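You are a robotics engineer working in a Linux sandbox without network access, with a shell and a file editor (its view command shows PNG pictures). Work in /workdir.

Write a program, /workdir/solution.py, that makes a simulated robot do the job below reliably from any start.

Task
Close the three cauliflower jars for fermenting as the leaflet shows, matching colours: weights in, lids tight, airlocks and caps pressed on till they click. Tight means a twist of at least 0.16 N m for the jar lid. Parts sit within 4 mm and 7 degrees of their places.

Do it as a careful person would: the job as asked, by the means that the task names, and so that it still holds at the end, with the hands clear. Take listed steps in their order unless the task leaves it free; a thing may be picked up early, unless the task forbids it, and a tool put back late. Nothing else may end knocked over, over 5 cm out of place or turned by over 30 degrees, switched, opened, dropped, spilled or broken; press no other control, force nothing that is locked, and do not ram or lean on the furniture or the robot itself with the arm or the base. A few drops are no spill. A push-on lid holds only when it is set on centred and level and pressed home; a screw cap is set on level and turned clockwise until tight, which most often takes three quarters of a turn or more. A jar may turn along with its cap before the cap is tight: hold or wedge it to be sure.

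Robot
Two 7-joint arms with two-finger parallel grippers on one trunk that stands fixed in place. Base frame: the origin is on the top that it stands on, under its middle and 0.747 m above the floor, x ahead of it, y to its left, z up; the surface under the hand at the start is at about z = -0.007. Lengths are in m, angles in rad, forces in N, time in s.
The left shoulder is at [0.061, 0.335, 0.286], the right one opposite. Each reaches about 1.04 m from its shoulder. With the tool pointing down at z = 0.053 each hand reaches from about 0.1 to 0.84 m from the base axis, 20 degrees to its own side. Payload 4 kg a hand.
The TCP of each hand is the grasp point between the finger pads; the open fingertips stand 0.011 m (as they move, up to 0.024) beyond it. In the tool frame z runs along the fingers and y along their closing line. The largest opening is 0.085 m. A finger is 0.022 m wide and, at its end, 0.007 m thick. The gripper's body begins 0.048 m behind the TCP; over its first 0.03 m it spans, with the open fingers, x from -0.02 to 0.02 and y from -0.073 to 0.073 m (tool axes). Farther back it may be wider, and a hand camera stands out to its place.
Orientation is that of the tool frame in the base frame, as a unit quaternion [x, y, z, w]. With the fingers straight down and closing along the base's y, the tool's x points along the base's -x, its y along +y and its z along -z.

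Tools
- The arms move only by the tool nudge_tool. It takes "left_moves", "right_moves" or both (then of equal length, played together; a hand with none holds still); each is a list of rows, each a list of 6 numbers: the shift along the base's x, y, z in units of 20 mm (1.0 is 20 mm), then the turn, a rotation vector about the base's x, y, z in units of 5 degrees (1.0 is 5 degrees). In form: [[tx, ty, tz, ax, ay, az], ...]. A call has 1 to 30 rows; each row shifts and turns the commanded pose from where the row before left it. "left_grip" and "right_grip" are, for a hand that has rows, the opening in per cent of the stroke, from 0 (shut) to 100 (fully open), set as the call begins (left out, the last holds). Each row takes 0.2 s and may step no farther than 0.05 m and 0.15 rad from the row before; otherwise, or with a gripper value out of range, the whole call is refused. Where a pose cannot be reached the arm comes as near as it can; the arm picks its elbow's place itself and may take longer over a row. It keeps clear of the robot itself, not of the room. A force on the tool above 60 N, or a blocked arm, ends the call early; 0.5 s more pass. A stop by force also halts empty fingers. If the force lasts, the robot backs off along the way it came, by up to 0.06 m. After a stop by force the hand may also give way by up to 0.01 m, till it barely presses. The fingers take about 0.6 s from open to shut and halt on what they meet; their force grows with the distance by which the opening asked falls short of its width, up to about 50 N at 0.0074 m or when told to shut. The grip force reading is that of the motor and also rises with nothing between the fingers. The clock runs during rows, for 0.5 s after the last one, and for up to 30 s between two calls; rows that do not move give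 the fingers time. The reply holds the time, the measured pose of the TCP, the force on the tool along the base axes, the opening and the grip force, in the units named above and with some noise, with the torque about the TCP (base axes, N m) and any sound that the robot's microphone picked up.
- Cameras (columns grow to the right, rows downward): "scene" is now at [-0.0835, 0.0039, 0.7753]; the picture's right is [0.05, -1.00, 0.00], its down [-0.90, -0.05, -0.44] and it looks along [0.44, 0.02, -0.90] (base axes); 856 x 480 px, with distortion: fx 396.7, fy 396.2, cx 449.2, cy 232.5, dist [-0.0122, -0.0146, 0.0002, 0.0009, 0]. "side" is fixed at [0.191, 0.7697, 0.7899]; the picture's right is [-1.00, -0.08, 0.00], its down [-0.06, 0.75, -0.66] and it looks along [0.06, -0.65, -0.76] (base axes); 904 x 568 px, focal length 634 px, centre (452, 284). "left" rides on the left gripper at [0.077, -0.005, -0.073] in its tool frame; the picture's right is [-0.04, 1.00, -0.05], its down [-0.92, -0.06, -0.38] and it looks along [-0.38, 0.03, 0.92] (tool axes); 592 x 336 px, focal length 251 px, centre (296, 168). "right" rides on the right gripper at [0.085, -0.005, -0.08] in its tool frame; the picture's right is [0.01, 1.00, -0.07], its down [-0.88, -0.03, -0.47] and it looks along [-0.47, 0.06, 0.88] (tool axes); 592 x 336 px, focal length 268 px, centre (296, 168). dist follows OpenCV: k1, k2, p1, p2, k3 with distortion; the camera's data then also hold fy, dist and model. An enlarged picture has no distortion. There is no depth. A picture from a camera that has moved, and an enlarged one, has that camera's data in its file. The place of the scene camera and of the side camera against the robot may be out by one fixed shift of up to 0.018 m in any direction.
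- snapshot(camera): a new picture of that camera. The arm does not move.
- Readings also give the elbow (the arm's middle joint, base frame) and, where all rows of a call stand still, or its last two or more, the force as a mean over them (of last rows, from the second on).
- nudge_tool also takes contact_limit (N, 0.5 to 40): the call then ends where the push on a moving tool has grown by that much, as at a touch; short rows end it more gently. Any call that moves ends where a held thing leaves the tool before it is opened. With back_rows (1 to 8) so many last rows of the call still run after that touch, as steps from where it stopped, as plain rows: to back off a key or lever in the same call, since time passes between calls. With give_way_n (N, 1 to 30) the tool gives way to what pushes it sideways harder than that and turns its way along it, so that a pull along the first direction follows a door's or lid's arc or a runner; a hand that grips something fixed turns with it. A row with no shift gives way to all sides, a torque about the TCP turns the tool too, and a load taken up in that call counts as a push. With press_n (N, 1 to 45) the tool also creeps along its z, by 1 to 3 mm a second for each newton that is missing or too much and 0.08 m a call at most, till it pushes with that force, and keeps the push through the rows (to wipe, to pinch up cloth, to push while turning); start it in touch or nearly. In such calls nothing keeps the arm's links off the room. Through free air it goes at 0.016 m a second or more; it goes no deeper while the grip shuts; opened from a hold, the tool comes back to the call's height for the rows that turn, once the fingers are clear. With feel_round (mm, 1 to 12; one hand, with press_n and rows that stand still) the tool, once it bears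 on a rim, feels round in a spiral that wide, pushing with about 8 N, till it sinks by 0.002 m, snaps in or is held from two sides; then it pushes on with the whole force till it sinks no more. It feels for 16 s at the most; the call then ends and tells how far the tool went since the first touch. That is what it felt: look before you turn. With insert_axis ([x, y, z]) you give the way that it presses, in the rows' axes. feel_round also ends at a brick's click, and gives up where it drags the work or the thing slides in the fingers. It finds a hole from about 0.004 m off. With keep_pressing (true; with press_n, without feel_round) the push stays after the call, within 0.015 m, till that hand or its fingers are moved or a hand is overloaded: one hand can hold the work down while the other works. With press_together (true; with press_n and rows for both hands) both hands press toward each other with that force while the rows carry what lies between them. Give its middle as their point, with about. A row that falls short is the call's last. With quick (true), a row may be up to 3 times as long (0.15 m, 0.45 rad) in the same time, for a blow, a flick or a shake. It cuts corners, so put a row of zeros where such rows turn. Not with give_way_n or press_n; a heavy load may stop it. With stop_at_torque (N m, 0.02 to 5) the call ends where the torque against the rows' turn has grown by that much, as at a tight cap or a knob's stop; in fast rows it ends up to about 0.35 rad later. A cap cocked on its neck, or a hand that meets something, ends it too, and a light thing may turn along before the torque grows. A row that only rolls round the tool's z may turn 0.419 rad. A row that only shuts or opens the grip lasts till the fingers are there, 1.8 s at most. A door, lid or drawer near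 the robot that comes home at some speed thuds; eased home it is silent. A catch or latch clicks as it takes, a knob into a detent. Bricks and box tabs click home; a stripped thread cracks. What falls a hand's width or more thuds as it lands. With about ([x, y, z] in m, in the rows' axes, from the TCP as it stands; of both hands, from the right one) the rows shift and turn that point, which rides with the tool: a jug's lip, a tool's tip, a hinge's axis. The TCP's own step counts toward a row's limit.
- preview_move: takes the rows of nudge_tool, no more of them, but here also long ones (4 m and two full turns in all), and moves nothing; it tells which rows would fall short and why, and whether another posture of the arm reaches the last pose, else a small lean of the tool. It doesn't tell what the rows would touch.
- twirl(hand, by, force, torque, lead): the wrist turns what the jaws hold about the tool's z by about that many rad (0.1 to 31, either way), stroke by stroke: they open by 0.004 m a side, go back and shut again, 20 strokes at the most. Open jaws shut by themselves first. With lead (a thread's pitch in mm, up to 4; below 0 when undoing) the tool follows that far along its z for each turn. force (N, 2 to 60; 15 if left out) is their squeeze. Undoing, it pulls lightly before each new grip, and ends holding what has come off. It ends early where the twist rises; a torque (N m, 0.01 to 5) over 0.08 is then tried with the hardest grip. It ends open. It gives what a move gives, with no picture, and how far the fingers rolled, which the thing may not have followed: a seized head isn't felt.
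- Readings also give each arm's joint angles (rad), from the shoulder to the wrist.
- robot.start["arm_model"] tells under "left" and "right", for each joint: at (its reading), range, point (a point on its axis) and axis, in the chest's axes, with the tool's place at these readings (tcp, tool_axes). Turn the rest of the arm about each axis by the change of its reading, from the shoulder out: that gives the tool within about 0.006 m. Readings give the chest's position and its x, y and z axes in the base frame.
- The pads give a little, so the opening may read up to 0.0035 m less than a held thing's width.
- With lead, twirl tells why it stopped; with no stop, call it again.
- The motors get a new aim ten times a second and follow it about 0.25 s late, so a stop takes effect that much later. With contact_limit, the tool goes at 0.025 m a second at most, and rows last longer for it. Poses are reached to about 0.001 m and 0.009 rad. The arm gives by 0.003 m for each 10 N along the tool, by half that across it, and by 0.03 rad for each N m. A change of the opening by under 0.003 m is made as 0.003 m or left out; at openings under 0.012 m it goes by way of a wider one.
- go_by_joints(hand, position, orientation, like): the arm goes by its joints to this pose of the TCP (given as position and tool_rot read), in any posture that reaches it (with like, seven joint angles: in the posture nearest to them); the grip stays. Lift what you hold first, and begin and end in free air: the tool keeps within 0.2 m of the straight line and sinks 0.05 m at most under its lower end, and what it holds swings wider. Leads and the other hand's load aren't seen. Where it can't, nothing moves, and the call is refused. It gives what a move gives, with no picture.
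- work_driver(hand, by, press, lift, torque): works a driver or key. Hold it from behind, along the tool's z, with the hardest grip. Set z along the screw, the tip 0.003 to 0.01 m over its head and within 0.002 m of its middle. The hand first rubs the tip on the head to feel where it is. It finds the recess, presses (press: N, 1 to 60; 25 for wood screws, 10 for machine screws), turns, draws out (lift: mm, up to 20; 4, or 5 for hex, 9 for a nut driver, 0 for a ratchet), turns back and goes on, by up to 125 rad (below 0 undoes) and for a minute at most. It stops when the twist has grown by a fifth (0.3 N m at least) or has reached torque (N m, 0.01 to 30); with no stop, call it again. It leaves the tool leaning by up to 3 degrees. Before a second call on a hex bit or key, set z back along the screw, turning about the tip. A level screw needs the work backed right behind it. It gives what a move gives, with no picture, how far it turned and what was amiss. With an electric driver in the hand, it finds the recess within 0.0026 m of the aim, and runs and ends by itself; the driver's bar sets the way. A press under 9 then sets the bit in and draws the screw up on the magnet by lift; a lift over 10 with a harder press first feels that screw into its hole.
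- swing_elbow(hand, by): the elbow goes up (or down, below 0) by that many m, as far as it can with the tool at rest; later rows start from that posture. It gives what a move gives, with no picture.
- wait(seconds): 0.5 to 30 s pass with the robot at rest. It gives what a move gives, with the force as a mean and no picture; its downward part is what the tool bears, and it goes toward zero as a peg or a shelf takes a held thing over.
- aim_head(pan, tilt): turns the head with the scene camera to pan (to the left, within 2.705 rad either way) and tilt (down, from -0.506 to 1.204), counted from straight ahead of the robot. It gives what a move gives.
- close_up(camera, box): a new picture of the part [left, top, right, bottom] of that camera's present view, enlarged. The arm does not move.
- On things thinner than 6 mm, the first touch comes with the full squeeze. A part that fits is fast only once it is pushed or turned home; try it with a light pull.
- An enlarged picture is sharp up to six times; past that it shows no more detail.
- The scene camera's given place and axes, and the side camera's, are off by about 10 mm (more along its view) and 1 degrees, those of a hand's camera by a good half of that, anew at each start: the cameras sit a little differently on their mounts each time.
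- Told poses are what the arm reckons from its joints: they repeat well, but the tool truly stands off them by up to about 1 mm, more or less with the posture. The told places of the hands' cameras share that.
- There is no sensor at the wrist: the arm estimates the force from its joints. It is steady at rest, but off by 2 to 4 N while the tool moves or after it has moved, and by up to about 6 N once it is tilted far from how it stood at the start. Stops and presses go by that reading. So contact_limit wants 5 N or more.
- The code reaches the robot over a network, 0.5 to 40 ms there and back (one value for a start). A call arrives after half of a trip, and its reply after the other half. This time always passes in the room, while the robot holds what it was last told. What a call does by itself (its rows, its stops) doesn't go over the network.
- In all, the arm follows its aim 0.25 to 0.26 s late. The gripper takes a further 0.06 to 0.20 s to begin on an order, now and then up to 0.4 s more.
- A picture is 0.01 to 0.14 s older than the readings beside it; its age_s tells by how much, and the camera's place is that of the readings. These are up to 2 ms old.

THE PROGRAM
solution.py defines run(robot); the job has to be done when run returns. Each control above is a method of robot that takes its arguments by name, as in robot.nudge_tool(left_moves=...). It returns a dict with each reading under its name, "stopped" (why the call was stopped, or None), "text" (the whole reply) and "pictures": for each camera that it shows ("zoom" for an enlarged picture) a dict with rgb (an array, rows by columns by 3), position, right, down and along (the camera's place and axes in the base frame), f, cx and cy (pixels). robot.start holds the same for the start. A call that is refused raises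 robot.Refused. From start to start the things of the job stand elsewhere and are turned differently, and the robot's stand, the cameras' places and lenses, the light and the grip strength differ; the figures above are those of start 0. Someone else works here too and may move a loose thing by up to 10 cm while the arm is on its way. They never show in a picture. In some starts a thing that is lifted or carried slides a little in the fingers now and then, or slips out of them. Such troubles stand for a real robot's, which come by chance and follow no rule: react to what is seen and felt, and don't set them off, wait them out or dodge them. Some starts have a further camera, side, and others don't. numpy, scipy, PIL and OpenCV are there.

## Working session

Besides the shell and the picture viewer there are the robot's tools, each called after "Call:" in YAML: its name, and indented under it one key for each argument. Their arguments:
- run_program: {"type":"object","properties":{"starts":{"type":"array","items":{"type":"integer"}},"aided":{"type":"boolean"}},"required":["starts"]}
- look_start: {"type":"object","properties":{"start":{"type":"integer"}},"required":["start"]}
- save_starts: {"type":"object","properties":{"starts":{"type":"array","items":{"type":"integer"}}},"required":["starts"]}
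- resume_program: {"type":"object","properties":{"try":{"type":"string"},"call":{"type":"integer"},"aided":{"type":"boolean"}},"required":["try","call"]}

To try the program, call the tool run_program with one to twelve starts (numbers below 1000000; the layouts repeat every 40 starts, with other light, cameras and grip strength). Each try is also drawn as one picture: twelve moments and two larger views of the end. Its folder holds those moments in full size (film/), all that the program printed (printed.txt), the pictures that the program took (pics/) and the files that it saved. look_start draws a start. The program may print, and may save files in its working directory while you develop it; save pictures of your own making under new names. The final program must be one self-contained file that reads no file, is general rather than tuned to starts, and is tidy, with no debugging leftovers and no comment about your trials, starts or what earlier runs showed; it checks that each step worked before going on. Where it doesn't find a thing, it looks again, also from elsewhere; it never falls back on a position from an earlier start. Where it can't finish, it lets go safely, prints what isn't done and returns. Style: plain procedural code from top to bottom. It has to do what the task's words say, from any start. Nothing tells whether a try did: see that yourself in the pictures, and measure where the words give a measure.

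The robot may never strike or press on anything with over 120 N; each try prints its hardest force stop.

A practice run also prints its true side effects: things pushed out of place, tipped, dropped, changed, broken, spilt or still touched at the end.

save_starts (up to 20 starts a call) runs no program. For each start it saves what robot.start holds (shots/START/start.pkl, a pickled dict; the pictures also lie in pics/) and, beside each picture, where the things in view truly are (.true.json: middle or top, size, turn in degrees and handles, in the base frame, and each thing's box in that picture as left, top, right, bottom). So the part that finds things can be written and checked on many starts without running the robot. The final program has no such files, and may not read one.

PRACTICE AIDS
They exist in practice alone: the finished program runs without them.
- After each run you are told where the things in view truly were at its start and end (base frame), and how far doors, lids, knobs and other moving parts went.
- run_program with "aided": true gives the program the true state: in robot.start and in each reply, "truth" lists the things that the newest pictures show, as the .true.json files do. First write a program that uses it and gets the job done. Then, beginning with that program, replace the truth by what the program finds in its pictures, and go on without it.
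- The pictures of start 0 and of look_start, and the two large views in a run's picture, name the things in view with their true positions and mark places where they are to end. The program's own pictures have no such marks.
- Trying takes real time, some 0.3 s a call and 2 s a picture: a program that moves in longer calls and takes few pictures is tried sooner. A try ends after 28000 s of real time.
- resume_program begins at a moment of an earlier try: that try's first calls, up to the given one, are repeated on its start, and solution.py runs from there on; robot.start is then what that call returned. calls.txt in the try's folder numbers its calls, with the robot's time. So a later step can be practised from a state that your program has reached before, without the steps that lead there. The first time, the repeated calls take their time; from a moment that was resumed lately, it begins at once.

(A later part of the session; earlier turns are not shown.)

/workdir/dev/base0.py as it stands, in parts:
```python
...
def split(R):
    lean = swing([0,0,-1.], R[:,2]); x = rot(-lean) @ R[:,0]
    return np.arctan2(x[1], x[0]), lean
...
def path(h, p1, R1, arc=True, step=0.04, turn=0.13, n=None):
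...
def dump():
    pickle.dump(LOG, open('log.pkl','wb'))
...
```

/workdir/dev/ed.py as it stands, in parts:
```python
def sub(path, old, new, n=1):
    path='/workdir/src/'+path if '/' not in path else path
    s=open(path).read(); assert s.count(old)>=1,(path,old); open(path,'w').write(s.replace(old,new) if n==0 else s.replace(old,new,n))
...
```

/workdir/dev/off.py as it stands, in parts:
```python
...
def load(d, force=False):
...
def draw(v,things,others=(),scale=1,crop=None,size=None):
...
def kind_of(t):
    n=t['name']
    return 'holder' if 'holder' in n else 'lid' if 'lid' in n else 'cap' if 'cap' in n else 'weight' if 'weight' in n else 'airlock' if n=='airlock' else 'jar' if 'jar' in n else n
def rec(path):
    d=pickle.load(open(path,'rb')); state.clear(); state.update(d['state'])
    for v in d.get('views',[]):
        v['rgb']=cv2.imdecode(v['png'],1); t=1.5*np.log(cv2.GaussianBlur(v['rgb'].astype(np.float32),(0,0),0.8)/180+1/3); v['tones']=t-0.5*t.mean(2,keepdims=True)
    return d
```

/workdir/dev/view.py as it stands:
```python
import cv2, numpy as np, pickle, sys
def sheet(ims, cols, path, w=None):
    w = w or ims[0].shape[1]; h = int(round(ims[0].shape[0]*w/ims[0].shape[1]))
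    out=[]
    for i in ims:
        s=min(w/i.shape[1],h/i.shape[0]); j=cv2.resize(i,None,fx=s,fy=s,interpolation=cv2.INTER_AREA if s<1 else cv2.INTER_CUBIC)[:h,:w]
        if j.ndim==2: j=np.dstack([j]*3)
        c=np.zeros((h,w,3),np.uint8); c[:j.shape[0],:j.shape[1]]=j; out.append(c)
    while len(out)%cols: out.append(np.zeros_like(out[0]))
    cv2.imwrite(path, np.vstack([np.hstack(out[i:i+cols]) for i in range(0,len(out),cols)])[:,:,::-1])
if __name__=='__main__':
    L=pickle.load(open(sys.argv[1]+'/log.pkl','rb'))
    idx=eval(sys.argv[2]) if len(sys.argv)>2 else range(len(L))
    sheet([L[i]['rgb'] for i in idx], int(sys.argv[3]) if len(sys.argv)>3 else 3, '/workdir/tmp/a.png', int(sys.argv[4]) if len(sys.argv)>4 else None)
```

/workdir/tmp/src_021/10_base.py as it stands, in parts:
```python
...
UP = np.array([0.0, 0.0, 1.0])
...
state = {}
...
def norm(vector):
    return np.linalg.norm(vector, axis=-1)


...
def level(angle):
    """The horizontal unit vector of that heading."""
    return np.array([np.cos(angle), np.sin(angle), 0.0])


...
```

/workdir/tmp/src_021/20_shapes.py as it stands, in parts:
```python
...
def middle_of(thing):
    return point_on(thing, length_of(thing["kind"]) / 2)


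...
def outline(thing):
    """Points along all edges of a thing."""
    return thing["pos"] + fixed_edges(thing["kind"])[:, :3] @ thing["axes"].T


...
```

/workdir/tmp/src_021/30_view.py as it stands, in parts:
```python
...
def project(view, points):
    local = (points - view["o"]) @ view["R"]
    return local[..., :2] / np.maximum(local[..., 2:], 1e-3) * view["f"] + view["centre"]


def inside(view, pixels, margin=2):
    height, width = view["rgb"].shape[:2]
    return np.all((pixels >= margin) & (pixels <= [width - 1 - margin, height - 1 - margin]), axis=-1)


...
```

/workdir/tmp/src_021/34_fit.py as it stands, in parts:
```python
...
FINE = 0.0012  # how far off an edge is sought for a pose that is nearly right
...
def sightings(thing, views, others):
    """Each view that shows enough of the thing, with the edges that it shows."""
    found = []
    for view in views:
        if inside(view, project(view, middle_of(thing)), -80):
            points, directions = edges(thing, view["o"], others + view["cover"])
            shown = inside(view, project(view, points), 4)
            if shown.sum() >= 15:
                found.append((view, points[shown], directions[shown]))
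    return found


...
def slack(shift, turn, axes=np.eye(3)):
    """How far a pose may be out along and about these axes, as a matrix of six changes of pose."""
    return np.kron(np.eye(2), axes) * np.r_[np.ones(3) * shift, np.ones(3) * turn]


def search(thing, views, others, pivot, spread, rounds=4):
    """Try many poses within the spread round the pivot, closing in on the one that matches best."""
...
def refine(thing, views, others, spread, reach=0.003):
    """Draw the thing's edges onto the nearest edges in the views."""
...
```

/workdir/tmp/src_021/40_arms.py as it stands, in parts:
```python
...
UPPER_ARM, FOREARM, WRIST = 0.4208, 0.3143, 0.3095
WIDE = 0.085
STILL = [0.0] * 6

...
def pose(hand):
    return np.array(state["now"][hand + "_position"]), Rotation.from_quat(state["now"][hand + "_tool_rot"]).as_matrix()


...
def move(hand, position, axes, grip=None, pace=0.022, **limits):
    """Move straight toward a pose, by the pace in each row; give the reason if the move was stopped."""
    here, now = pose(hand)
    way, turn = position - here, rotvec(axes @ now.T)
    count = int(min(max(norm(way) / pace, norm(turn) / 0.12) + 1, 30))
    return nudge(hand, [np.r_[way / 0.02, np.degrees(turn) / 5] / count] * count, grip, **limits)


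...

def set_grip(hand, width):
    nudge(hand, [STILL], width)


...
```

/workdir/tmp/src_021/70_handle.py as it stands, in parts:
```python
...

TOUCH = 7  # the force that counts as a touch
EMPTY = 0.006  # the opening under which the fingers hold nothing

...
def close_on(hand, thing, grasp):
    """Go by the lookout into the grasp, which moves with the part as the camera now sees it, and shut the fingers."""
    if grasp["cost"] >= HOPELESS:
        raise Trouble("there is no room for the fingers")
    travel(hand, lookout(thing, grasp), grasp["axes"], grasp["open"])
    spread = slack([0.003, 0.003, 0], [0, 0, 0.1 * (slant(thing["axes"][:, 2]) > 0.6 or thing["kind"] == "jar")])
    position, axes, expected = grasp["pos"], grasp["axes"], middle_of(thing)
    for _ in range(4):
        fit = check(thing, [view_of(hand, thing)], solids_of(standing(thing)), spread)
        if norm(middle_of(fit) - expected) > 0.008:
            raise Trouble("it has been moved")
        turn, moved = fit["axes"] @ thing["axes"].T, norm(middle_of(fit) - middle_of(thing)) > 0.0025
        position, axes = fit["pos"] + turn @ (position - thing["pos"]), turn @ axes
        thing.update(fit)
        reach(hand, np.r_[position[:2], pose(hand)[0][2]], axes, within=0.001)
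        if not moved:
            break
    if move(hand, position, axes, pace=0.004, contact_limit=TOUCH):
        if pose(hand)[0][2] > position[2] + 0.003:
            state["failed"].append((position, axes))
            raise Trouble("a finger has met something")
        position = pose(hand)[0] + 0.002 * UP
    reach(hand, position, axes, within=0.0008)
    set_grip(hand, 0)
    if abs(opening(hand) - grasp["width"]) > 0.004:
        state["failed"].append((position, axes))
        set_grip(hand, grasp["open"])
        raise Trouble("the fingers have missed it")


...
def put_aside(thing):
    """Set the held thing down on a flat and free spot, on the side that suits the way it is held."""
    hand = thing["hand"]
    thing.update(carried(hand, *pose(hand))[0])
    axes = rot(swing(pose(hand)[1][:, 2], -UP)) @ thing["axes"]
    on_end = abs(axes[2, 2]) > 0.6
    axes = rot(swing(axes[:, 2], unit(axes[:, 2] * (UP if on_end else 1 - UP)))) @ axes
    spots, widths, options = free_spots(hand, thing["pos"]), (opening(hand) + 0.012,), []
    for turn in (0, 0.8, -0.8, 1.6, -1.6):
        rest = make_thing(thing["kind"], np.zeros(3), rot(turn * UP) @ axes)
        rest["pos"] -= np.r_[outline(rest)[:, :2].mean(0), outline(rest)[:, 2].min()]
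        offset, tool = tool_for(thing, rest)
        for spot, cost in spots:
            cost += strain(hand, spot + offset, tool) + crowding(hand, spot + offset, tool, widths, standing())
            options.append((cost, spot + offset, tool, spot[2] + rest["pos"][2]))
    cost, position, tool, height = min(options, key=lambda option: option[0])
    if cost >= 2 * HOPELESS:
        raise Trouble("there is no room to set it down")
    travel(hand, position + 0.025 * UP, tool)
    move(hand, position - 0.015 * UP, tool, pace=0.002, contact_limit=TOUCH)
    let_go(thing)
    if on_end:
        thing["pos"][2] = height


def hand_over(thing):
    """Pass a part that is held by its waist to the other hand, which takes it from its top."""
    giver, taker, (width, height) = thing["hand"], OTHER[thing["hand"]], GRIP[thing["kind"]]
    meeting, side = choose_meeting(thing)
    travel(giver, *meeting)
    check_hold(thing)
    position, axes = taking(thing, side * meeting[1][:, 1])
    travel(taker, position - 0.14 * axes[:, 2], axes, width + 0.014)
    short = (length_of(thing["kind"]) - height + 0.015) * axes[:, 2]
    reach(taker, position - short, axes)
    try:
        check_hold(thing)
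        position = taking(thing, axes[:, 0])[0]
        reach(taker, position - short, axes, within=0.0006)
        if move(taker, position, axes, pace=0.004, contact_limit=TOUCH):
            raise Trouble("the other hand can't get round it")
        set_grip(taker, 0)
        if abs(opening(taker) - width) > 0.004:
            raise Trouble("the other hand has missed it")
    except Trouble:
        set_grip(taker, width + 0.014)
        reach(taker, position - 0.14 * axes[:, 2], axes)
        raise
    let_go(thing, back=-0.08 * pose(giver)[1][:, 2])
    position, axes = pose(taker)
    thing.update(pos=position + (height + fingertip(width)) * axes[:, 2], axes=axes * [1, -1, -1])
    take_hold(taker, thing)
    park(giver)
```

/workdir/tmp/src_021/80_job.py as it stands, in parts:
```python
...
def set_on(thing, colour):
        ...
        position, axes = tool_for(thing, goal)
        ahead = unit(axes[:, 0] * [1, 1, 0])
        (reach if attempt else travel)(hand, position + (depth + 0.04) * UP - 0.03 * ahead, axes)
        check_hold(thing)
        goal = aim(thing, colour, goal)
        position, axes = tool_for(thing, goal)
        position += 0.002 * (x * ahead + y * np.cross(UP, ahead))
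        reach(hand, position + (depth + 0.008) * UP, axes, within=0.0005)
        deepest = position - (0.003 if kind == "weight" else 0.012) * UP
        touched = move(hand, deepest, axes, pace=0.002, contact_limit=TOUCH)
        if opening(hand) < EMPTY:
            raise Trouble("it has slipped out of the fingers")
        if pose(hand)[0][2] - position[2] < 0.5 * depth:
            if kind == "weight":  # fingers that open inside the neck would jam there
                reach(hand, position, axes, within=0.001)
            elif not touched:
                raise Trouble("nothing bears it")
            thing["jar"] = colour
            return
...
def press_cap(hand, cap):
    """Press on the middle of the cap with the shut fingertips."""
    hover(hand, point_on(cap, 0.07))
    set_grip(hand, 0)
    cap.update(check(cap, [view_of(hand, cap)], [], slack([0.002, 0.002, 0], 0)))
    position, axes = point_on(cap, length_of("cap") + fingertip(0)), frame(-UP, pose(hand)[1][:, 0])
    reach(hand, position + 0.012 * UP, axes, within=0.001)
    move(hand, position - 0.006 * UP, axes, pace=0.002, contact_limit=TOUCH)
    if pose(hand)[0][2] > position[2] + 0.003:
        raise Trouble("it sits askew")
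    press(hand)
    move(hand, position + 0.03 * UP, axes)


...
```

```bash
cd /workdir && cat dev/show.py dev/near.py dev/ed.py; cat src/32_calib.py; ls runs | tail -60 | tr '\n' ' '; nproc; df -h /workdir | tail -1
```

```text
import sys; sys.path.insert(0,'/workdir/dev')
from off import *
ims=[]
for n in sys.argv[1:]:
    if 'start' in n: run=n; continue
    raw=n.endswith('r'); before=n.endswith('b'); n=n.rstrip('rb')
    for p in sorted(glob.glob('/workdir/runs/%s/v%04d_*.pkl'%(run,int(n)))):
        d=rec(p)
        for v in d.get('views',[]):
            t=d.get('thing') if before else d.get('fit') or d.get('thing')
            ims.append(v['rgb'] if raw else draw(v,[t] if t else state['things'],d.get('others',[])))
sheet(ims,min(len(ims),3 if len(ims)>4 else 2),'/workdir/tmp/a.png',560 if len(ims)>4 else 700)
import sys; sys.path.insert(0,'/workdir/dev')
from off import *
ims=[]
for a in sys.argv[1:]:
    raw=a.endswith('r'); run,n,*ks=a.rstrip('r').split(':')
    d=rec(glob.glob('/workdir/runs/*_start%s/v%04d_near.pkl'%(run,int(n)))[0])
    for k in ks or range(4):
        v=d['views'][int(k)]; t=d['fit']
        ims.append(draw(v,[] if raw else [t],[],crop=d['target']['centre'],size=0.045+length_of(t['kind'])))
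sheet(ims,4,'/workdir/tmp/a.png',380)
def sub(path, old, new, n=1):
    path='/workdir/src/'+path if '/' not in path else path
    s=open(path).read(); assert s.count(old)>=1,(path,old); open(path,'w').write(s.replace(old,new) if n==0 else s.replace(old,new,n))
def redef(path, name, new):
    """replace a top-level function"""
    import re
    path='/workdir/src/'+path; s=open(path).read(); a=s.index('def %s('%name)
    m=re.search(r'\n\n\n(?=\S)',s[a:]); b=a+m.start()+1 if m else len(s)
    open(path,'w').write(s[:a]+new.strip('\n')+'\n'+s[b:] if new else s[:a]+s[b:].lstrip('\n'))


# ---------------------------------------------------------------- calibration

def features(view):
    """Rays (in the camera's axes) and descriptors of the corners and spots in a view."""
    grey = np.log(cv2.cvtColor(view["rgb"], cv2.COLOR_RGB2GRAY).astype(np.float32) + 10)
    grey = np.clip(128 + 160 * (grey - cv2.GaussianBlur(grey, (0, 0), 20)), 0, 255).astype(np.uint8)
    sift = cv2.SIFT_create(1500, contrastThreshold=0.015, enable_precise_upscale=True)
    keys, descriptors = sift.detectAndCompute(grey, None)
    if len(keys) < 2:
        return np.tile(UP, (2, 1)), np.zeros((2, 128), np.float32)
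    flat = (np.array([key.pt for key in keys]) - view["centre"]) / view["f"]
    rays = unit(np.column_stack([flat, np.ones(len(flat))]))
    return rays, np.sqrt(descriptors / (descriptors.sum(1, keepdims=True) + 1e-6))


def feature_tracks(views, found, tolerance):
    """Rows (track, view, feature) of the features that are seen in several views."""
    parent = {}

    def root(node):
        while parent.setdefault(node, node) != node:
            node = parent[node]
        return node

    rays = [own @ view["R"].T for view, (own, _) in zip(views, found)]
    for i, j in itertools.combinations(range(len(views)), 2):
        baseline = views[j]["o"] - views[i]["o"]
        if norm(baseline) < 0.03:
            continue
        likeness = found[i][1] @ found[j][1].T
        likeness[np.abs(unit(np.cross(rays[i], baseline)) @ rays[j].T) > tolerance] = 0
        rows, best, back = np.arange(len(likeness)), likeness.argmax(1), likeness.argmax(0)
        first = 1 - likeness[rows, best]
        likeness[rows, best] = 0
        good = (first < 0.1) & (first < 0.56 * (1 - likeness.max(1))) & (back[best] == rows)
        for a, b in zip(rows[good], best[good]):
            parent[root((i, a))] = root((j, b))
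    tracks = {}
    for node in list(parent):
        tracks.setdefault(root(node), []).append(node)
    tracks = [track for track in tracks.values() if len({i for i, _ in track}) == len(track)]
    return np.array([(k, i, a) for k, track in enumerate(tracks) for i, a in track], int).reshape(-1, 3)


def triangulate(views, track, seen_in, rays):
    """The tracks' points, each sighting's miss in pixels and its distance."""
    origins = np.array([view["o"] for view in views])[seen_in]
    axes = np.array([view["R"] for view in views])[seen_in]
    focal = np.array([view["f"] for view in views])[seen_in]
    along = np.einsum("nij,nj->ni", axes, rays)
    across = np.eye(3) - along[:, :, None] * along[:, None, :]
    starts = np.flatnonzero(np.diff(track, prepend=-1))
    left = np.add.reduceat(across, starts) + 1e-9 * np.eye(3)
    right = np.add.reduceat(np.einsum("nij,nj->ni", across, origins), starts)
    points = np.linalg.solve(left, right[..., None])[..., 0]
    local = np.einsum("nij,ni->nj", axes, points[track] - origins)
    miss = (local[:, :2] / local[:, 2:] - rays[:, :2] / rays[:, 2:]) * focal[:, None]
    return points, miss, local[:, 2]


def calibrate(views):
    """Find how both hand cameras truly sit on their mounts; give the points seen in the room."""
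    found = [features(view) for view in views]
    spread = np.tile([0.01] * 3 + [0.02] * 3, 2)

    def apply(values):
        state["mount"] = {"left": values[:6], "right": values[6:]}
        for view in views:
            correct(view)

    values = np.zeros(12)
    for tolerance in (0.05, 0.006):
        rows = feature_tracks(views, found, tolerance)
        if len(rows) < 200:
            raise Trouble("the hand cameras show too little to calibrate them")
        rays = np.array([found[i][0][a] for _, i, a in rows])
        for scale in (3.0, 1.0, 0.35):
            points, miss, distance = triangulate(views, rows[:, 0], rows[:, 1], rays)
            worst = np.zeros(len(points))
            np.maximum.at(worst, rows[:, 0], norm(miss) + 100 * ((distance < 0.16) | (distance > 1.2)))
            keep = (worst < 4 * scale)[rows[:, 0]]

            def misses(trial):
                apply(trial)
                return np.r_[triangulate(views, rows[:, 0], rows[:, 1], rays)[1][keep].ravel(), 0.3 * trial / spread]

            values = least_squares(misses, values, loss="cauchy", f_scale=scale, x_scale=0.01, max_nfev=12).x
            apply(values)
    return points[(worst < 1.0) & (np.bincount(rows[:, 0]) > 2)]
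012_start10 012_start4 013_start10 014_start0 014_start1 014_start10 014_start15 014_start2 014_start3 015_start0 016_start11 016_start12 016_start4 016_start5 016_start6 016_start7 016_start8 016_start9 017_start13 017_start14 017_start16 017_start17 017_start18 017_start19 018_start11 018_start14 018_start18 018_start5 019_start40 019_start41 019_start42 019_start43 019_start44 019_start45 020_start46 020_start47 020_start48 020_start49 020_start50 020_start52 020_start53 020_start55 020_start56 020_start57 021_start20 021_start21 021_start22 021_start23 021_start24 021_start25 021_start26 021_start27 025_start105 025_start126 025_start135 025_start20 025_start23 025_start24 025_start65 025_start66 2
/dev/vda        252G  6.3G   75G   8% /
```

```bash
cd /workdir && python3 dev/show.py 025_start23 446r 446b 025_start24 171r 171b && sed -n '/^13[89] /,/^146 /p' runs/025_start126/all.txt | cut -c1-230; grep -n "grasp jar" runs/025_start126/out.txt
```

```text
138 310.5 go_by left [0. 0. 0. 0. 0. 0.] {} -> [299.9 314.4 300.2] F [0.7 0.2 0. ] w 0.0853 j3 -0.052 
139 311.2 nudge left [ 0.1  0.2 -0.2 -0.2 -0.2 -0.1] {'left_grip': 99.99999999999999} -> [299.9 314.5 300.1] F [ 1.2 -0.4  0.4] w 0.0853 j3 -0.045 
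141 323.0 go_by left [0. 0. 0. 0. 0. 0.] {} -> [292.5 313.4 182.6] F [1.5 0.8 0. ] w 0.0853 j3 -0.017 
142 324.1 nudge left [  0.7   0.4 -58.9  -0.    0.1  -0.1] {'left_grip': 87.05882352941177} -> [293.7 314.1 124. ] F [ 0.7  1.4 -0.3] w 0.0743 j3 0.003 
144 327.2 nudge left [ -0.7  -0.6 -69.7  -0.1  -0.1   0. ] {'contact_limit': 7} -> [293.6 313.5  86.1] F [0.  1.1 2.6] w 0.0748 j3 0.031 stopped in row 12 (left hand): the force on the tool changed by as much as was asked; the com
145 328.9 nudge left [ 0.  0. 98.  0.  0.  0.] {} -> [294.1 314.1 183.1] F [ 0.5  0.7 -1. ] w 0.0743 j3 -0.016 
146 333.8 go_by left [0. 0. 0. 0. 0. 0.] {} -> [321.9 324.1 300.5] F [ 0.9  0.3 -0.4] w 0.0743 j3 0.005 
3:  75  155.6    grasp jar left upright at [345. 233.  82.] lean 0 open 0.074 cost 0.1
8:  90  205.1    grasp jar left upright at [308. 164.  82.] lean 0 open 0.074 cost 0.0
13: 109  231.7    grasp jar left upright at [359. 323.  82.] lean 0 open 0.074 cost 0.1
22: 140  311.2    grasp jar left across at [293. 314.  54.] lean 23 open 0.074 cost 1.3
30: 169  393.8    grasp jar left across at [305. 316.  54.] lean 23 open 0.074 cost 3.0
39: 202  483.5    grasp jar left across at [313. 326.  54.] lean 23 open 0.074 cost 1.8
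47: 231  564.1    grasp jar left across at [323. 333.  54.] lean 23 open 0.074 cost 3.2
111: 476 1139.0    grasp jar left across at [328. 335.  53.] lean 32 open 0.074 cost 5.9
118: 507 1207.4    grasp jar left across at [310. 332.  54.] lean 23 open 0.074 cost 6.0
124: 537 1269.8    grasp jar left to move at [276. 314.  54.] lean 23 open 0.074 cost 6.9
```

View /workdir/tmp/a.png

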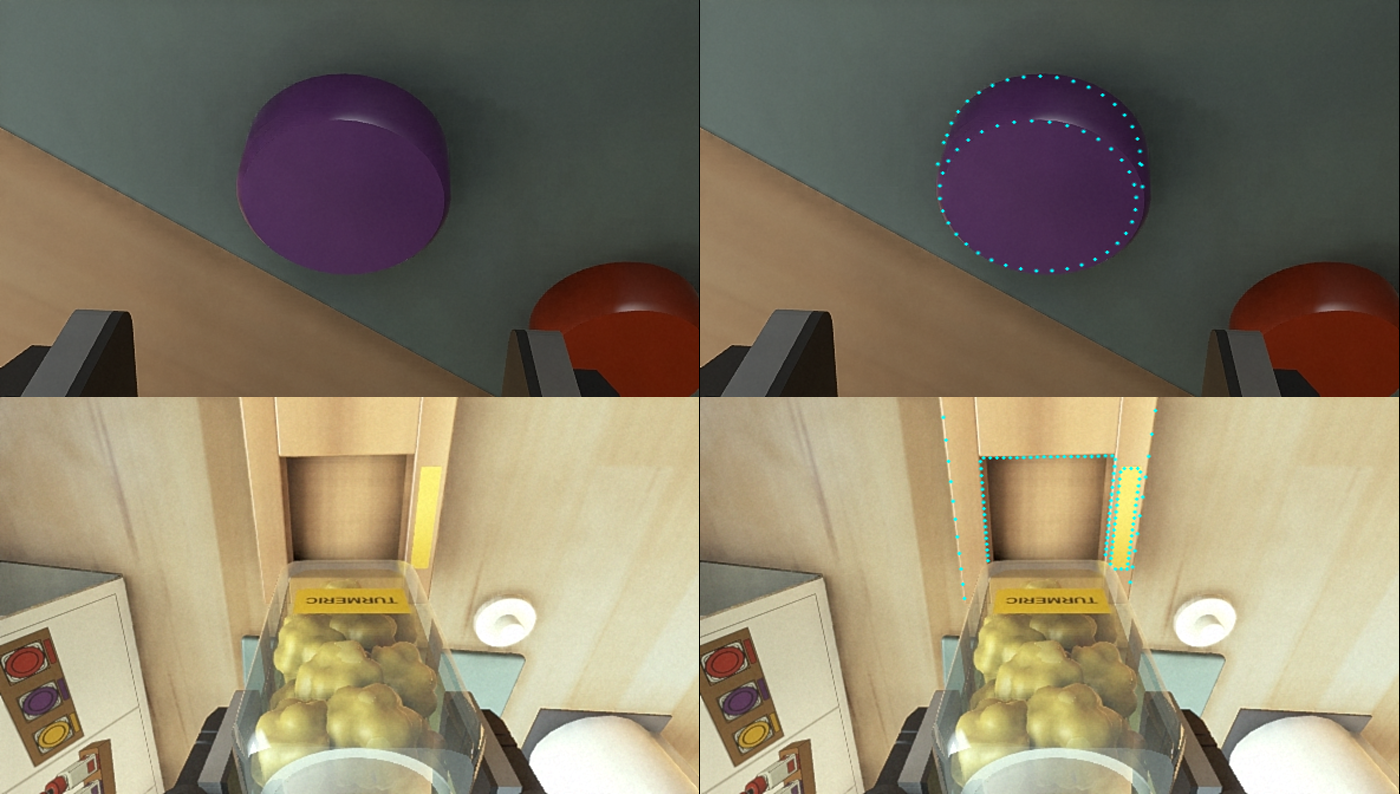

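```bash
cd /workdir && cat > dev/t30.py <<'E'
import sys; sys.path.insert(0,'/workdir/dev')
from off import *
ims=[]
for p in ('025_start23/v0446','025_start23/v0474','025_start24/v0171'):
    d=rec('/workdir/runs/%s_check.pkl'%p); thing,views,others,spread=d['thing'],d['views'],d['others'],d['spread']
    print(p,state['table'],state['mount'])
    near = search(thing, views, others, middle_of(thing), spread, 3)
    far = search(thing, views, others, middle_of(thing), 2.5 * spread, 5)
    print(near['match'],far['match'],(near['pos']-thing['pos'])*1e3,(far['pos']-thing['pos'])*1e3)
    near, far = (refine(rough, views, others, spread, FINE) for rough in (near, far))
    print(near['match'],far['match'],(near['pos']-thing['pos'])*1e3,(far['pos']-thing['pos'])*1e3)
    r=refine(thing,views,others,spread); print('refine',r['match'],(r['pos']-thing['pos'])*1e3)
    s=spread.copy(); s[2,2]=0.002
    r2=refine(near,views,others,s,FINE); print('refine z',r2['match'],(r2['pos']-thing['pos'])*1e3)
    ims+=[draw(views[0],[near],others),cv2.cvtColor((norm(views[0]['field'])*255).astype(np.uint8),cv2.COLOR_GRAY2RGB)]
    print(views[0]['f'],views[0]['rgb'].shape,norm(views[0]['o']-thing['pos']))
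sheet(ims,2,'/workdir/tmp/a.png',700)
E
python3 dev/t30.py; cp tmp/a.png tmp/b.png; python3 dev/show.py 025_start126 143 205 234 479
```

```text
025_start23/v0446 -0.003516850660513695 {'left': array([-0.0035,  0.0025,  0.0052, -0.0035, -0.0003,  0.0108]), 'right': array([ 0.0023,  0.0035, -0.0031,  0.0039, -0.0009,  0.0041])}
0.47613056662131004 0.49336788420704397 [ 0.7034 -1.0703  0.    ] [ 0.6756 -1.1226  0.    ]
0.45627415341527044 0.4554579561040472 [ 1.0321 -0.891   0.    ] [ 1.0274 -0.9176  0.    ]
refine 0.45158512557855823 [ 0.7787 -0.7366  0.    ]
refine z 0.7790042911420173 [2.3976 0.1147 2.7017]
715.7 (336, 592, 3) 0.1647222859285216
025_start23/v0474 -0.003516850660513695 {'left': array([-0.0035,  0.0025,  0.0052, -0.0035, -0.0003,  0.0108]), 'right': array([ 0.0023,  0.0035, -0.0031,  0.0039, -0.0009,  0.0041])}
0.4998511440835254 0.5067866341273874 [ 1.4998 -0.2329  0.    ] [ 1.3976 -0.1752  0.    ]
0.46592814238228436 0.4637609663929522 [1.6094 0.1268 0.    ] [1.5948 0.1488 0.    ]
refine 0.49193399910601593 [1.3416 0.0824 0.    ]
refine z 0.7745003101364116 [2.6502 1.0518 2.3841]
714.1 (336, 592, 3) 0.1641526304988256
025_start24/v0171 -0.002079857612567854 {'left': array([ 0.0026,  0.0045,  0.0043, -0.0014, -0.0054, -0.0042]), 'right': array([-0.0021,  0.0017,  0.0008, -0.0103, -0.    ,  0.0117])}
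0.0 0.0 [ 0.  0. -0.] [ 0.  0. -0.]
0.0 0.0 [ 0.  0. -0.] [ 0.  0. -0.]
refine 0.0 [ 0.  0. -0.]
refine z 0.0 [ 0.  0. -0.]Traceback (most recent call last):
  File "/workdir/dev/t30.py", line 15, in <module>
    ims+=[draw(views[0],[near],others),cv2.cvtColor((norm(views[0]['field'])*255).astype(np.uint8),cv2.COLOR_GRAY2RGB)]
                                                          ~~~~~~~~^^^^^^^^^
KeyError: 'field'
```

View /workdir/tmp/b.png

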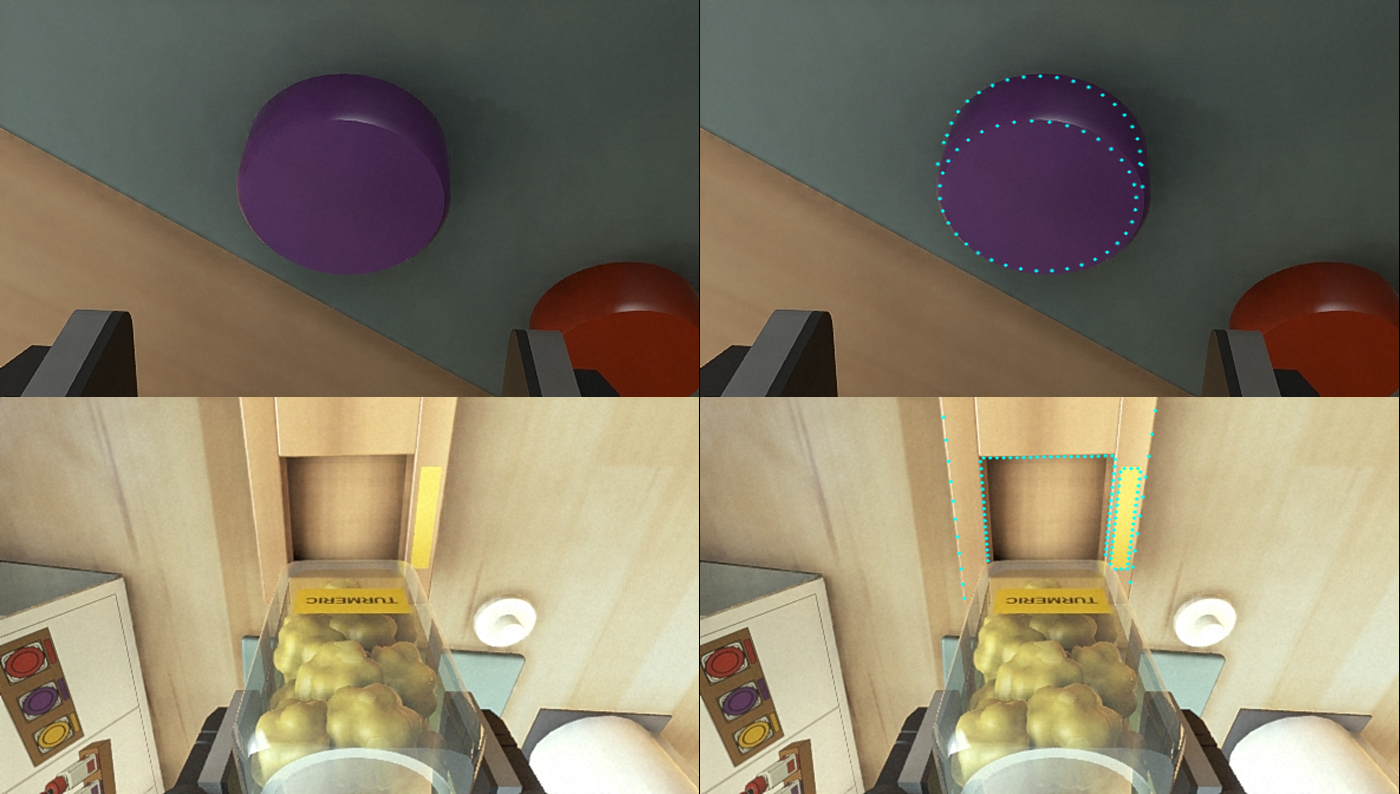

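View /workdir/tmp/a.png

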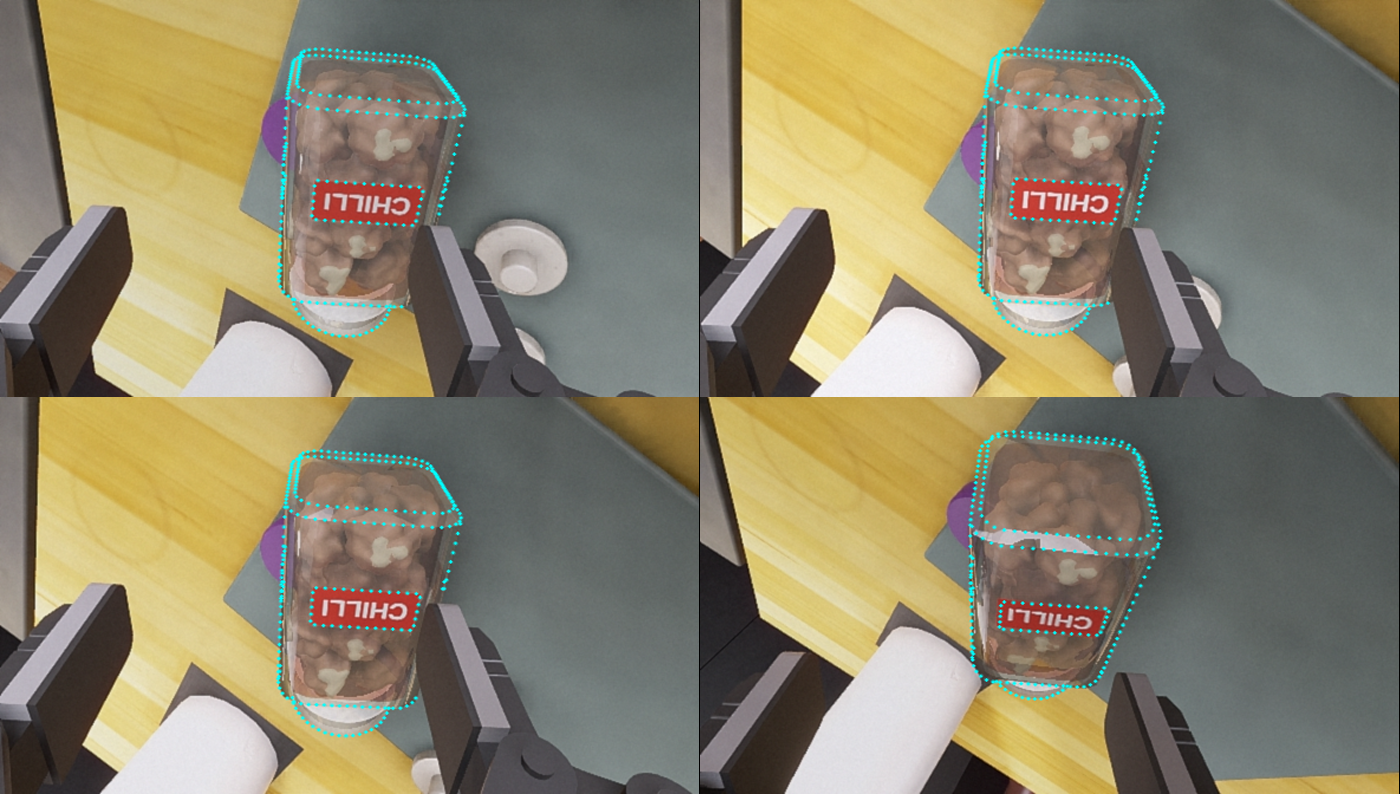

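```bash
cd /workdir && for n in 144 173 174 206 235 482 512 541 542; do grep "^$n " runs/025_start126/all.txt | cut -c1-190; done; sed -n '140,146p' runs/025_start126/calls.txt | cut -c1-300; echo; grep -h "finger has met" -B3 runs/0{18,19,20,25}*/out.txt | grep -v "^--" | cut -c1-170 | head -80
```

```text
144 327.2 nudge left [ -0.7  -0.6 -69.7  -0.1  -0.1   0. ] {'contact_limit': 7} -> [293.6 313.5  86.1] F [0.  1.1 2.6] w 0.0748 j3 0.031 stopped in row 12 (left hand): the force on the tool 
173 408.0 nudge left [ 0.5 -1.   0.  -0.4 -0.2  0.5] {} -> [305.1 315.2 124.1] F [0.5 1.5 0.6] w 0.0743 j3 -0.012 
174 412.2 nudge left [ -0.5   0.5 -69.9   0.2  -0.3  -0. ] {'contact_limit': 7} -> [305.  315.2  53.2] F [1.  0.2 0.9] w 0.0743 j3 0.063 
206 498.7 nudge left [ -0.3   0.4 -69.7   0.   -0.1   0.3] {'contact_limit': 7} -> [313. 325.  83.] F [2.6 0.4 0.3] w 0.0743 j3 0.042 stopped in row 13 (left hand): the force on the tool cha
235 579.6 nudge left [ -0.7  -0.5 -68.8   0.3   0.1   0. ] {'contact_limit': 7} -> [324.3 332.4  81.6] F [0.9 1.2 0. ] w 0.0743 j3 0.042 stopped in row 13 (left hand): the force on the tool 
482 1158.5 nudge left [ -0.2   0.4 -72.3  -0.   -0.2   0.4] {'contact_limit': 7} -> [326.1 338.1  90.3] F [-0.5  2.4  3.5] w 0.0743 j3 0.019 stopped in row 12 (left hand): the force on the t
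512 1222.3 nudge left [ -0.3  -0.1 -69.8  -0.3   0.4  -0.5] {'contact_limit': 7} -> [310.6 330.7  80.7] F [ 2.2  0.  -0.8] w 0.0743 j3 0.052 stopped in row 13 (left hand): the force on the t
541 1284.8 nudge left [  0.5  -0.4 -69.4   0.   -0.1   0.2] {'contact_limit': 7} -> [276.1 314.6  53.8] F [0.5 1.2 1.2] w 0.0743 j3 0.059 
542 1285.5 nudge left [ 0.  -0.7  0.4  0.1  0.3  0.2] {} -> [276.  313.4  54.6] F [0.8 1.4 0.6] w 0.0743 j3 0.058 
140 311.3 s close_up
141 323.0 s go_by_joints
142 324.1 s nudge_tool
143 324.1 s close_up
144 327.2 s nudge_tool
145 328.9 s nudge_tool
146 333.8 s go_by_joints

 140  311.2 PART jar red cpu 55
 140  311.2    grasp jar left across at [293. 314.  54.] lean 23 open 0.074 cost 1.3
 143  324.1    check jar d [-0.2 -0.4  0. ] m0.71 t90/90 e[ 1.6  0.2 -0.9]
 144  327.2 TROUBLE jar red a finger has met something ['fit_part', 'fetch', 'pick', 'close_on']
 202  483.5 PART jar red cpu 114
 202  483.5    grasp jar left across at [313. 326.  54.] lean 23 open 0.074 cost 1.8
 205  495.6    check jar d [-0.2 -0.5  0. ] m0.67 t90/90 e[ 0.9  0.  -1.3]
 206  498.7 TROUBLE jar red a finger has met something ['fit_part', 'fetch', 'pick', 'close_on']
 231  564.1 PART jar red cpu 141
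 231  564.1    grasp jar left across at [323. 333.  54.] lean 23 open 0.074 cost 3.2
 234  576.3    check jar d [-0.5 -0.4  0. ] m0.68 t90/90 e[ 1.1  0.4 -1.1]
 235  579.6 TROUBLE jar red a finger has met something ['fit_part', 'fetch', 'pick', 'close_on']
 476 1139.0    grasp jar left across at [328. 335.  53.] lean 32 open 0.074 cost 5.9
 479 1154.7    check jar d [-1.1  3.6  0. ] m0.58 t90/90 e[ 0.9  1.  -0.1]
 481 1155.5    check jar d [-0.3  0.2  0. ] m0.58 t90/90 e[ 0.6  1.2 -0.1]
 482 1158.5 TROUBLE cap purple a finger has met something ['fit_part', 'fetch', 'pick', 'pick', 'close_on']
 507 1207.4 PART cap purple cpu 210
 507 1207.4    grasp jar left across at [310. 332.  54.] lean 23 open 0.074 cost 6.0
 510 1218.3    check jar d [ 0.1 -1.5  0. ] m0.57 t90/90 e[ 0.8  1.7 -0.1]
 512 1222.3 TROUBLE cap purple a finger has met something ['fit_part', 'fetch', 'pick', 'pick', 'close_on']
```

```bash
cd /workdir && cat > dev/t31.py <<'E'
import glob,re,numpy as np
R=[]
for f in glob.glob('/workdir/runs/0[12]*/all.txt'):
    last={}
    for l in open(f):
        m=re.search(r'^(\d+) \S+ \w+ (left|right) \[(.*?)\] (\{.*?\}) -> \[(.*?)\] F \[(.*?)\] w (\S+)',l)
        if not m: continue
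        F=np.array(m[6].split(),float); p=np.array(m[5].split(),float); mv=np.array(m[3].split(),float)[:3]
        if 'contact' in m[4] and m[2] in last:
            R.append((f[14:-8],m[1],'stopped' in l,F,F-last[m[2]][0],np.linalg.norm(p-last[m[2]][1]),np.linalg.norm(mv),p,m[7],'left the tool' in l))
        last[m[2]]=(F,p)
S=[r for r in R if r[2] and not r[9]]; N=[r for r in R if not r[2]]
print(len(S),len(N))
np.set_printoptions(precision=1,suppress=True)
print('free dF', np.percentile([np.linalg.norm(r[4]) for r in N],[50,90,99,100]), 'dFz',np.percentile([r[4][2] for r in N],[0,1,50,90,99,100]))
print('stop dFz', np.percentile([r[4][2] for r in S],[0,1,2,5,10,50,90,99,100]))
for r in sorted(S,key=lambda r:np.linalg.norm(r[4]))[:22]: print(r[0],r[1],r[3],r[4],'%.1f/%.1f'%r[5:7],r[7],r[8])
E
python3 dev/t31.py
```

```text
814 1296
free dF [1.6 2.8 4.3 6.1] dFz [-3.7 -2.3  0.3  1.8  3.5  6. ]
stop dFz [-2.2 -1.6 -1.1 -0.7 -0.2  1.2  2.6  3.8  4.9]
019_start42 586 [1.1 1.  2.2] [-0.2  0.1 -0.1] 17.5/28.9 [181.5 148.8 130.3] 0.0559
019_start44 256 [-0.8  0.1  0.4] [0.1 0.  0.3] 16.8/28.8 [304.9  58.1 135.9] 0.0551
025_start135 462 [ 1.7 -1.7 -0.4] [ 0.3 -0.1  0.1] 14.0/28.3 [233.8   4.1 208. ] 0.0384
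018_start14 321 [ 0.9 -1.1  1. ] [ 0.3  0.1 -0.1] 25.9/40.6 [ 423.6 -221.5   22. ] 0.0701
020_start55 473 [0.4 1.8 3.8] [ 0.2 -0.2  0.2] 12.4/17.6 [146.8  10.  216. ] 0.0
018_start5 419 [ 2.1 -0.5 -0.2] [-0.3  0.1 -0.2] 19.4/27.1 [200.7   5.7 193.5] 0.031
020_start55 185 [ 1.1  0.9 -0.2] [-0.1 -0.3  0.2] 24.9/39.7 [234.4 137.7  28.3] 0.0144
017_start13 679 [-0.8  0.  -1.4] [-0.2  0.4 -0.2] 16.6/24.2 [301.6 -33.3 206.2] 0.0384
020_start55 368 [0.  0.9 1.2] [-0.4  0.2  0.2] 20.8/31.9 [147.3   7.9 187.6] 0.0308
017_start19 926 [-0.5  2.3  0.6] [0.  0.5 0.1] 15.0/30.3 [323.5 228.   30. ] 0.0381
017_start19 567 [ 1.7 -1.1  1. ] [0.1 0.  0.5] 16.3/25.4 [394.   28.2 135.6] 0.0556
020_start53 326 [0.9 0.  1.4] [ 0.4 -0.2  0.3] 26.3/39.9 [ 334.2 -278.5   25.8] 0.0688
025_start24 519 [-0.2 -0.1  1.2] [-0.2  0.   0.5] 23.9/39.6 [ 324.3 -302.9   32.6] 0.07
016_start12 244 [0.3 0.5 0.7] [-0.4  0.4  0. ] 17.2/25.1 [291.1  78.1 138.4] 0.0558
025_start23 574 [1.3 0.1 1.3] [0.4 0.1 0.4] 12.8/27.8 [408.2  53.2 211. ] 0.0384
020_start53 115 [-0.5 -0.5 -3.2] [-0.4 -0.4 -0.1] 30.7/42.3 [308.  -34.9  81.4] 0.0585
017_start16 922 [0.7 0.9 0.8] [-0.1 -0.5  0.3] 4.5/23.6 [333.8 -16.8 222.4] 0.0384
020_start50 254 [-0.8  2.3  0. ] [ 0.3  0.2 -0.5] 17.3/29.2 [444.4  32.1 130.7] 0.0555
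017_start14 389 [-0.3 -1.3  0.5] [ 0.5 -0.2  0.3] 15.8/24.8 [242.7   9.7 136.7] 0.0552
014_start1 241 [ 0.6 -0.9  0.2] [-0.5 -0.3  0.2] 17.1/25.3 [299.9  -2.3 134.5] 0.0557
017_start16 1057 [-1.   2.2  0.4] [-0.2  0.5 -0.3] 3.9/23.5 [333.2 -15.8 222.6] 0.0378
018_start5 442 [-0.2  1.2 -0.6] [-0.3 -0.2  0.5] 15.9/24.0 [370.8  54.3 210.2] 0.0385
```

```bash
cd /workdir && cp -r src tmp/src_025 && python3 - <<'E'
exec(open('dev/ed.py').read())
sub('34_fit.py','''        if inside(view, project(view, middle_of(thing)), -80):
''','''        if inside(view, project(view, outline(thing)[::10])).any():
''')
sub('40_arms.py','''WIDE = 0.085
''','''WIDE = 0.085  # the largest opening
TOUCH = 7  # the force that counts as a touch
''')
sub('70_handle.py','''TOUCH = 7  # the force that counts as a touch
''','')
sub('40_arms.py','''def set_grip(hand, width):''','''def feel_to(hand, position, axes, due, pace=0.002):
    """Move toward a pose till a touch, which is due within that distance of it; tell whether there was one."""
    for _ in range(4):
        start = pose(hand)[0]
        if not move(hand, position, axes, pace=pace, contact_limit=TOUCH):
            return False
        # The force reading may jump in free air, so an early touch has to be felt twice at one place.
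        if norm(pose(hand)[0] - position) < due or norm(pose(hand)[0] - start) < 0.002:
            break
    return True


def set_grip(hand, width):''')
sub('70_handle.py','if move(hand, position, axes, pace=0.004, contact_limit=TOUCH):','if feel_to(hand, position, axes, 0.003, pace=0.004):')
sub('70_handle.py','if move(taker, position, axes, pace=0.004, contact_limit=TOUCH):','if feel_to(taker, position, axes, 0, pace=0.004):')
sub('70_handle.py','move(hand, position - 0.015 * UP, tool, pace=0.002, contact_limit=TOUCH)','feel_to(hand, position - 0.015 * UP, tool, 0.019)')
sub('80_job.py','''        deepest = position - (0.003 if kind == "weight" else 0.012) * UP
        touched = move(hand, deepest, axes, pace=0.002, contact_limit=TOUCH)
''','''        beyond = 0.003 if kind == "weight" else 0.012
        touched = feel_to(hand, position - beyond * UP, axes, beyond + 0.5 * depth)
''')
sub('80_job.py','move(hand, position - 0.006 * UP, axes, pace=0.002, contact_limit=TOUCH)','feel_to(hand, position - 0.006 * UP, axes, 0.009)')
E
grep -n "TOUCH" src/*.py
cat > dev/t32.py <<'E'
import sys; sys.path.insert(0,'/workdir/dev')
from off import *
cv2.setNumThreads(1)
R=[]
F=sorted(glob.glob('/workdir/runs/02[05]*/v*_check.pkl')+glob.glob('/workdir/runs/01[89]*/v*_check.pkl'))[int(sys.argv[1])::2]
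rng=np.random.default_rng(1)
for p in F:
    d=rec(p); thing,views,others,spread=d['thing'],d['views'],d['others'],d['spread']
    c=[x for x in d['truth'] if kind_of(x)==thing['kind']]
    for neg in (0,1):
        t=thing
        if neg: t={**thing,'pos':thing['pos']+level(rng.uniform(0,6.3))*rng.uniform(0.015,0.06)}
        near = search(t, views, others, middle_of(t), spread, 3)
        far = search(t, views, others, middle_of(t), 2.5 * spread, 5)
        near, far = (refine(rough, views, others, spread, FINE) for rough in (near, far))
        fit = far if far["match"] > near["match"] + 0.1 else near
        free=refine(fit,views,others,slack(0.002,0.02),FINE)
        err=min([norm((x['centre']-middle_of(fit))[:2]) for x in c]+[1])
        R.append((p[14:],thing['kind'],neg,err,fit['match'],free['match'],(middle_of(free)-middle_of(fit))))
pickle.dump(R,open('/workdir/tmp/chk%s.pkl'%sys.argv[1],'wb'))
E
ls runs/02[05]*/v*_check.pkl runs/01[89]*/v*_check.pkl | wc -l; export OMP_NUM_THREADS=1; (timeout 560 python3 dev/t32.py 0 & timeout 560 python3 dev/t32.py 1; wait)
python3 - <<'E'
import pickle,numpy as np
np.set_printoptions(precision=2,suppress=True,linewidth=200)
R=sum((pickle.load(open('/workdir/tmp/chk%d.pkl'%k,'rb')) for k in (0,1)),[])
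for kind in sorted({r[1] for r in R}):
    P=np.array([(r[4],max(r[4],r[5])) for r in R if r[1]==kind and r[3]<0.004 and not r[2]]); N=np.array([(r[4],max(r[4],r[5])) for r in R if r[1]==kind and 0.007<r[3]<0.5]).reshape(-1,2)
    print(kind,len(P),len(N))
    for k in (0,1): print('   pos',np.sort(P[:,k])[:6],'neg',np.sort(N[:,k])[::-1][:8])
E
```

```text
src/40_arms.py:7:TOUCH = 7  # the force that counts as a touch
src/40_arms.py:97:        if not move(hand, position, axes, pace=pace, contact_limit=TOUCH):
1242
airlock 217 202
   pos [0.43 0.47 0.5  0.53 0.54 0.55] neg [0.71 0.48 0.45 0.4  0.39 0.39 0.37 0.37]
   pos [0.46 0.49 0.52 0.56 0.57 0.57] neg [0.75 0.48 0.46 0.4  0.4  0.39 0.37 0.37]
cap 193 154
   pos [0.46 0.47 0.58 0.6  0.62 0.65] neg [0.63 0.54 0.54 0.53 0.52 0.51 0.5  0.5 ]
   pos [0.7  0.73 0.73 0.76 0.76 0.77] neg [0.87 0.54 0.54 0.53 0.53 0.51 0.5  0.5 ]
holder 90 87
   pos [0.79 0.84 0.84 0.87 0.88 0.88] neg [0.65 0.65 0.61 0.58 0.58 0.57 0.56 0.56]
   pos [0.81 0.85 0.87 0.88 0.88 0.88] neg [0.65 0.65 0.62 0.59 0.59 0.58 0.56 0.56]
jar 353 270
   pos [0.49 0.57 0.57 0.58 0.58 0.59] neg [0.62 0.48 0.45 0.44 0.44 0.42 0.41 0.41]
   pos [0.52 0.59 0.59 0.6  0.6  0.61] neg [0.62 0.49 0.47 0.46 0.45 0.44 0.44 0.43]
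lid 258 195
   pos [0.6  0.62 0.62 0.65 0.68 0.7 ] neg [0.43 0.38 0.35 0.35 0.31 0.31 0.31 0.29]
   pos [0.66 0.76 0.8  0.81 0.81 0.81] neg [0.43 0.39 0.35 0.35 0.32 0.31 0.31 0.29]
weight 117 95
   pos [0.59 0.63 0.63 0.64 0.65 0.65] neg [0.77 0.33 0.27 0.24 0.19 0.19 0.17 0.17]
   pos [0.62 0.64 0.64 0.66 0.66 0.66] neg [0.77 0.33 0.27 0.24 0.2  0.19 0.17 0.17]
```

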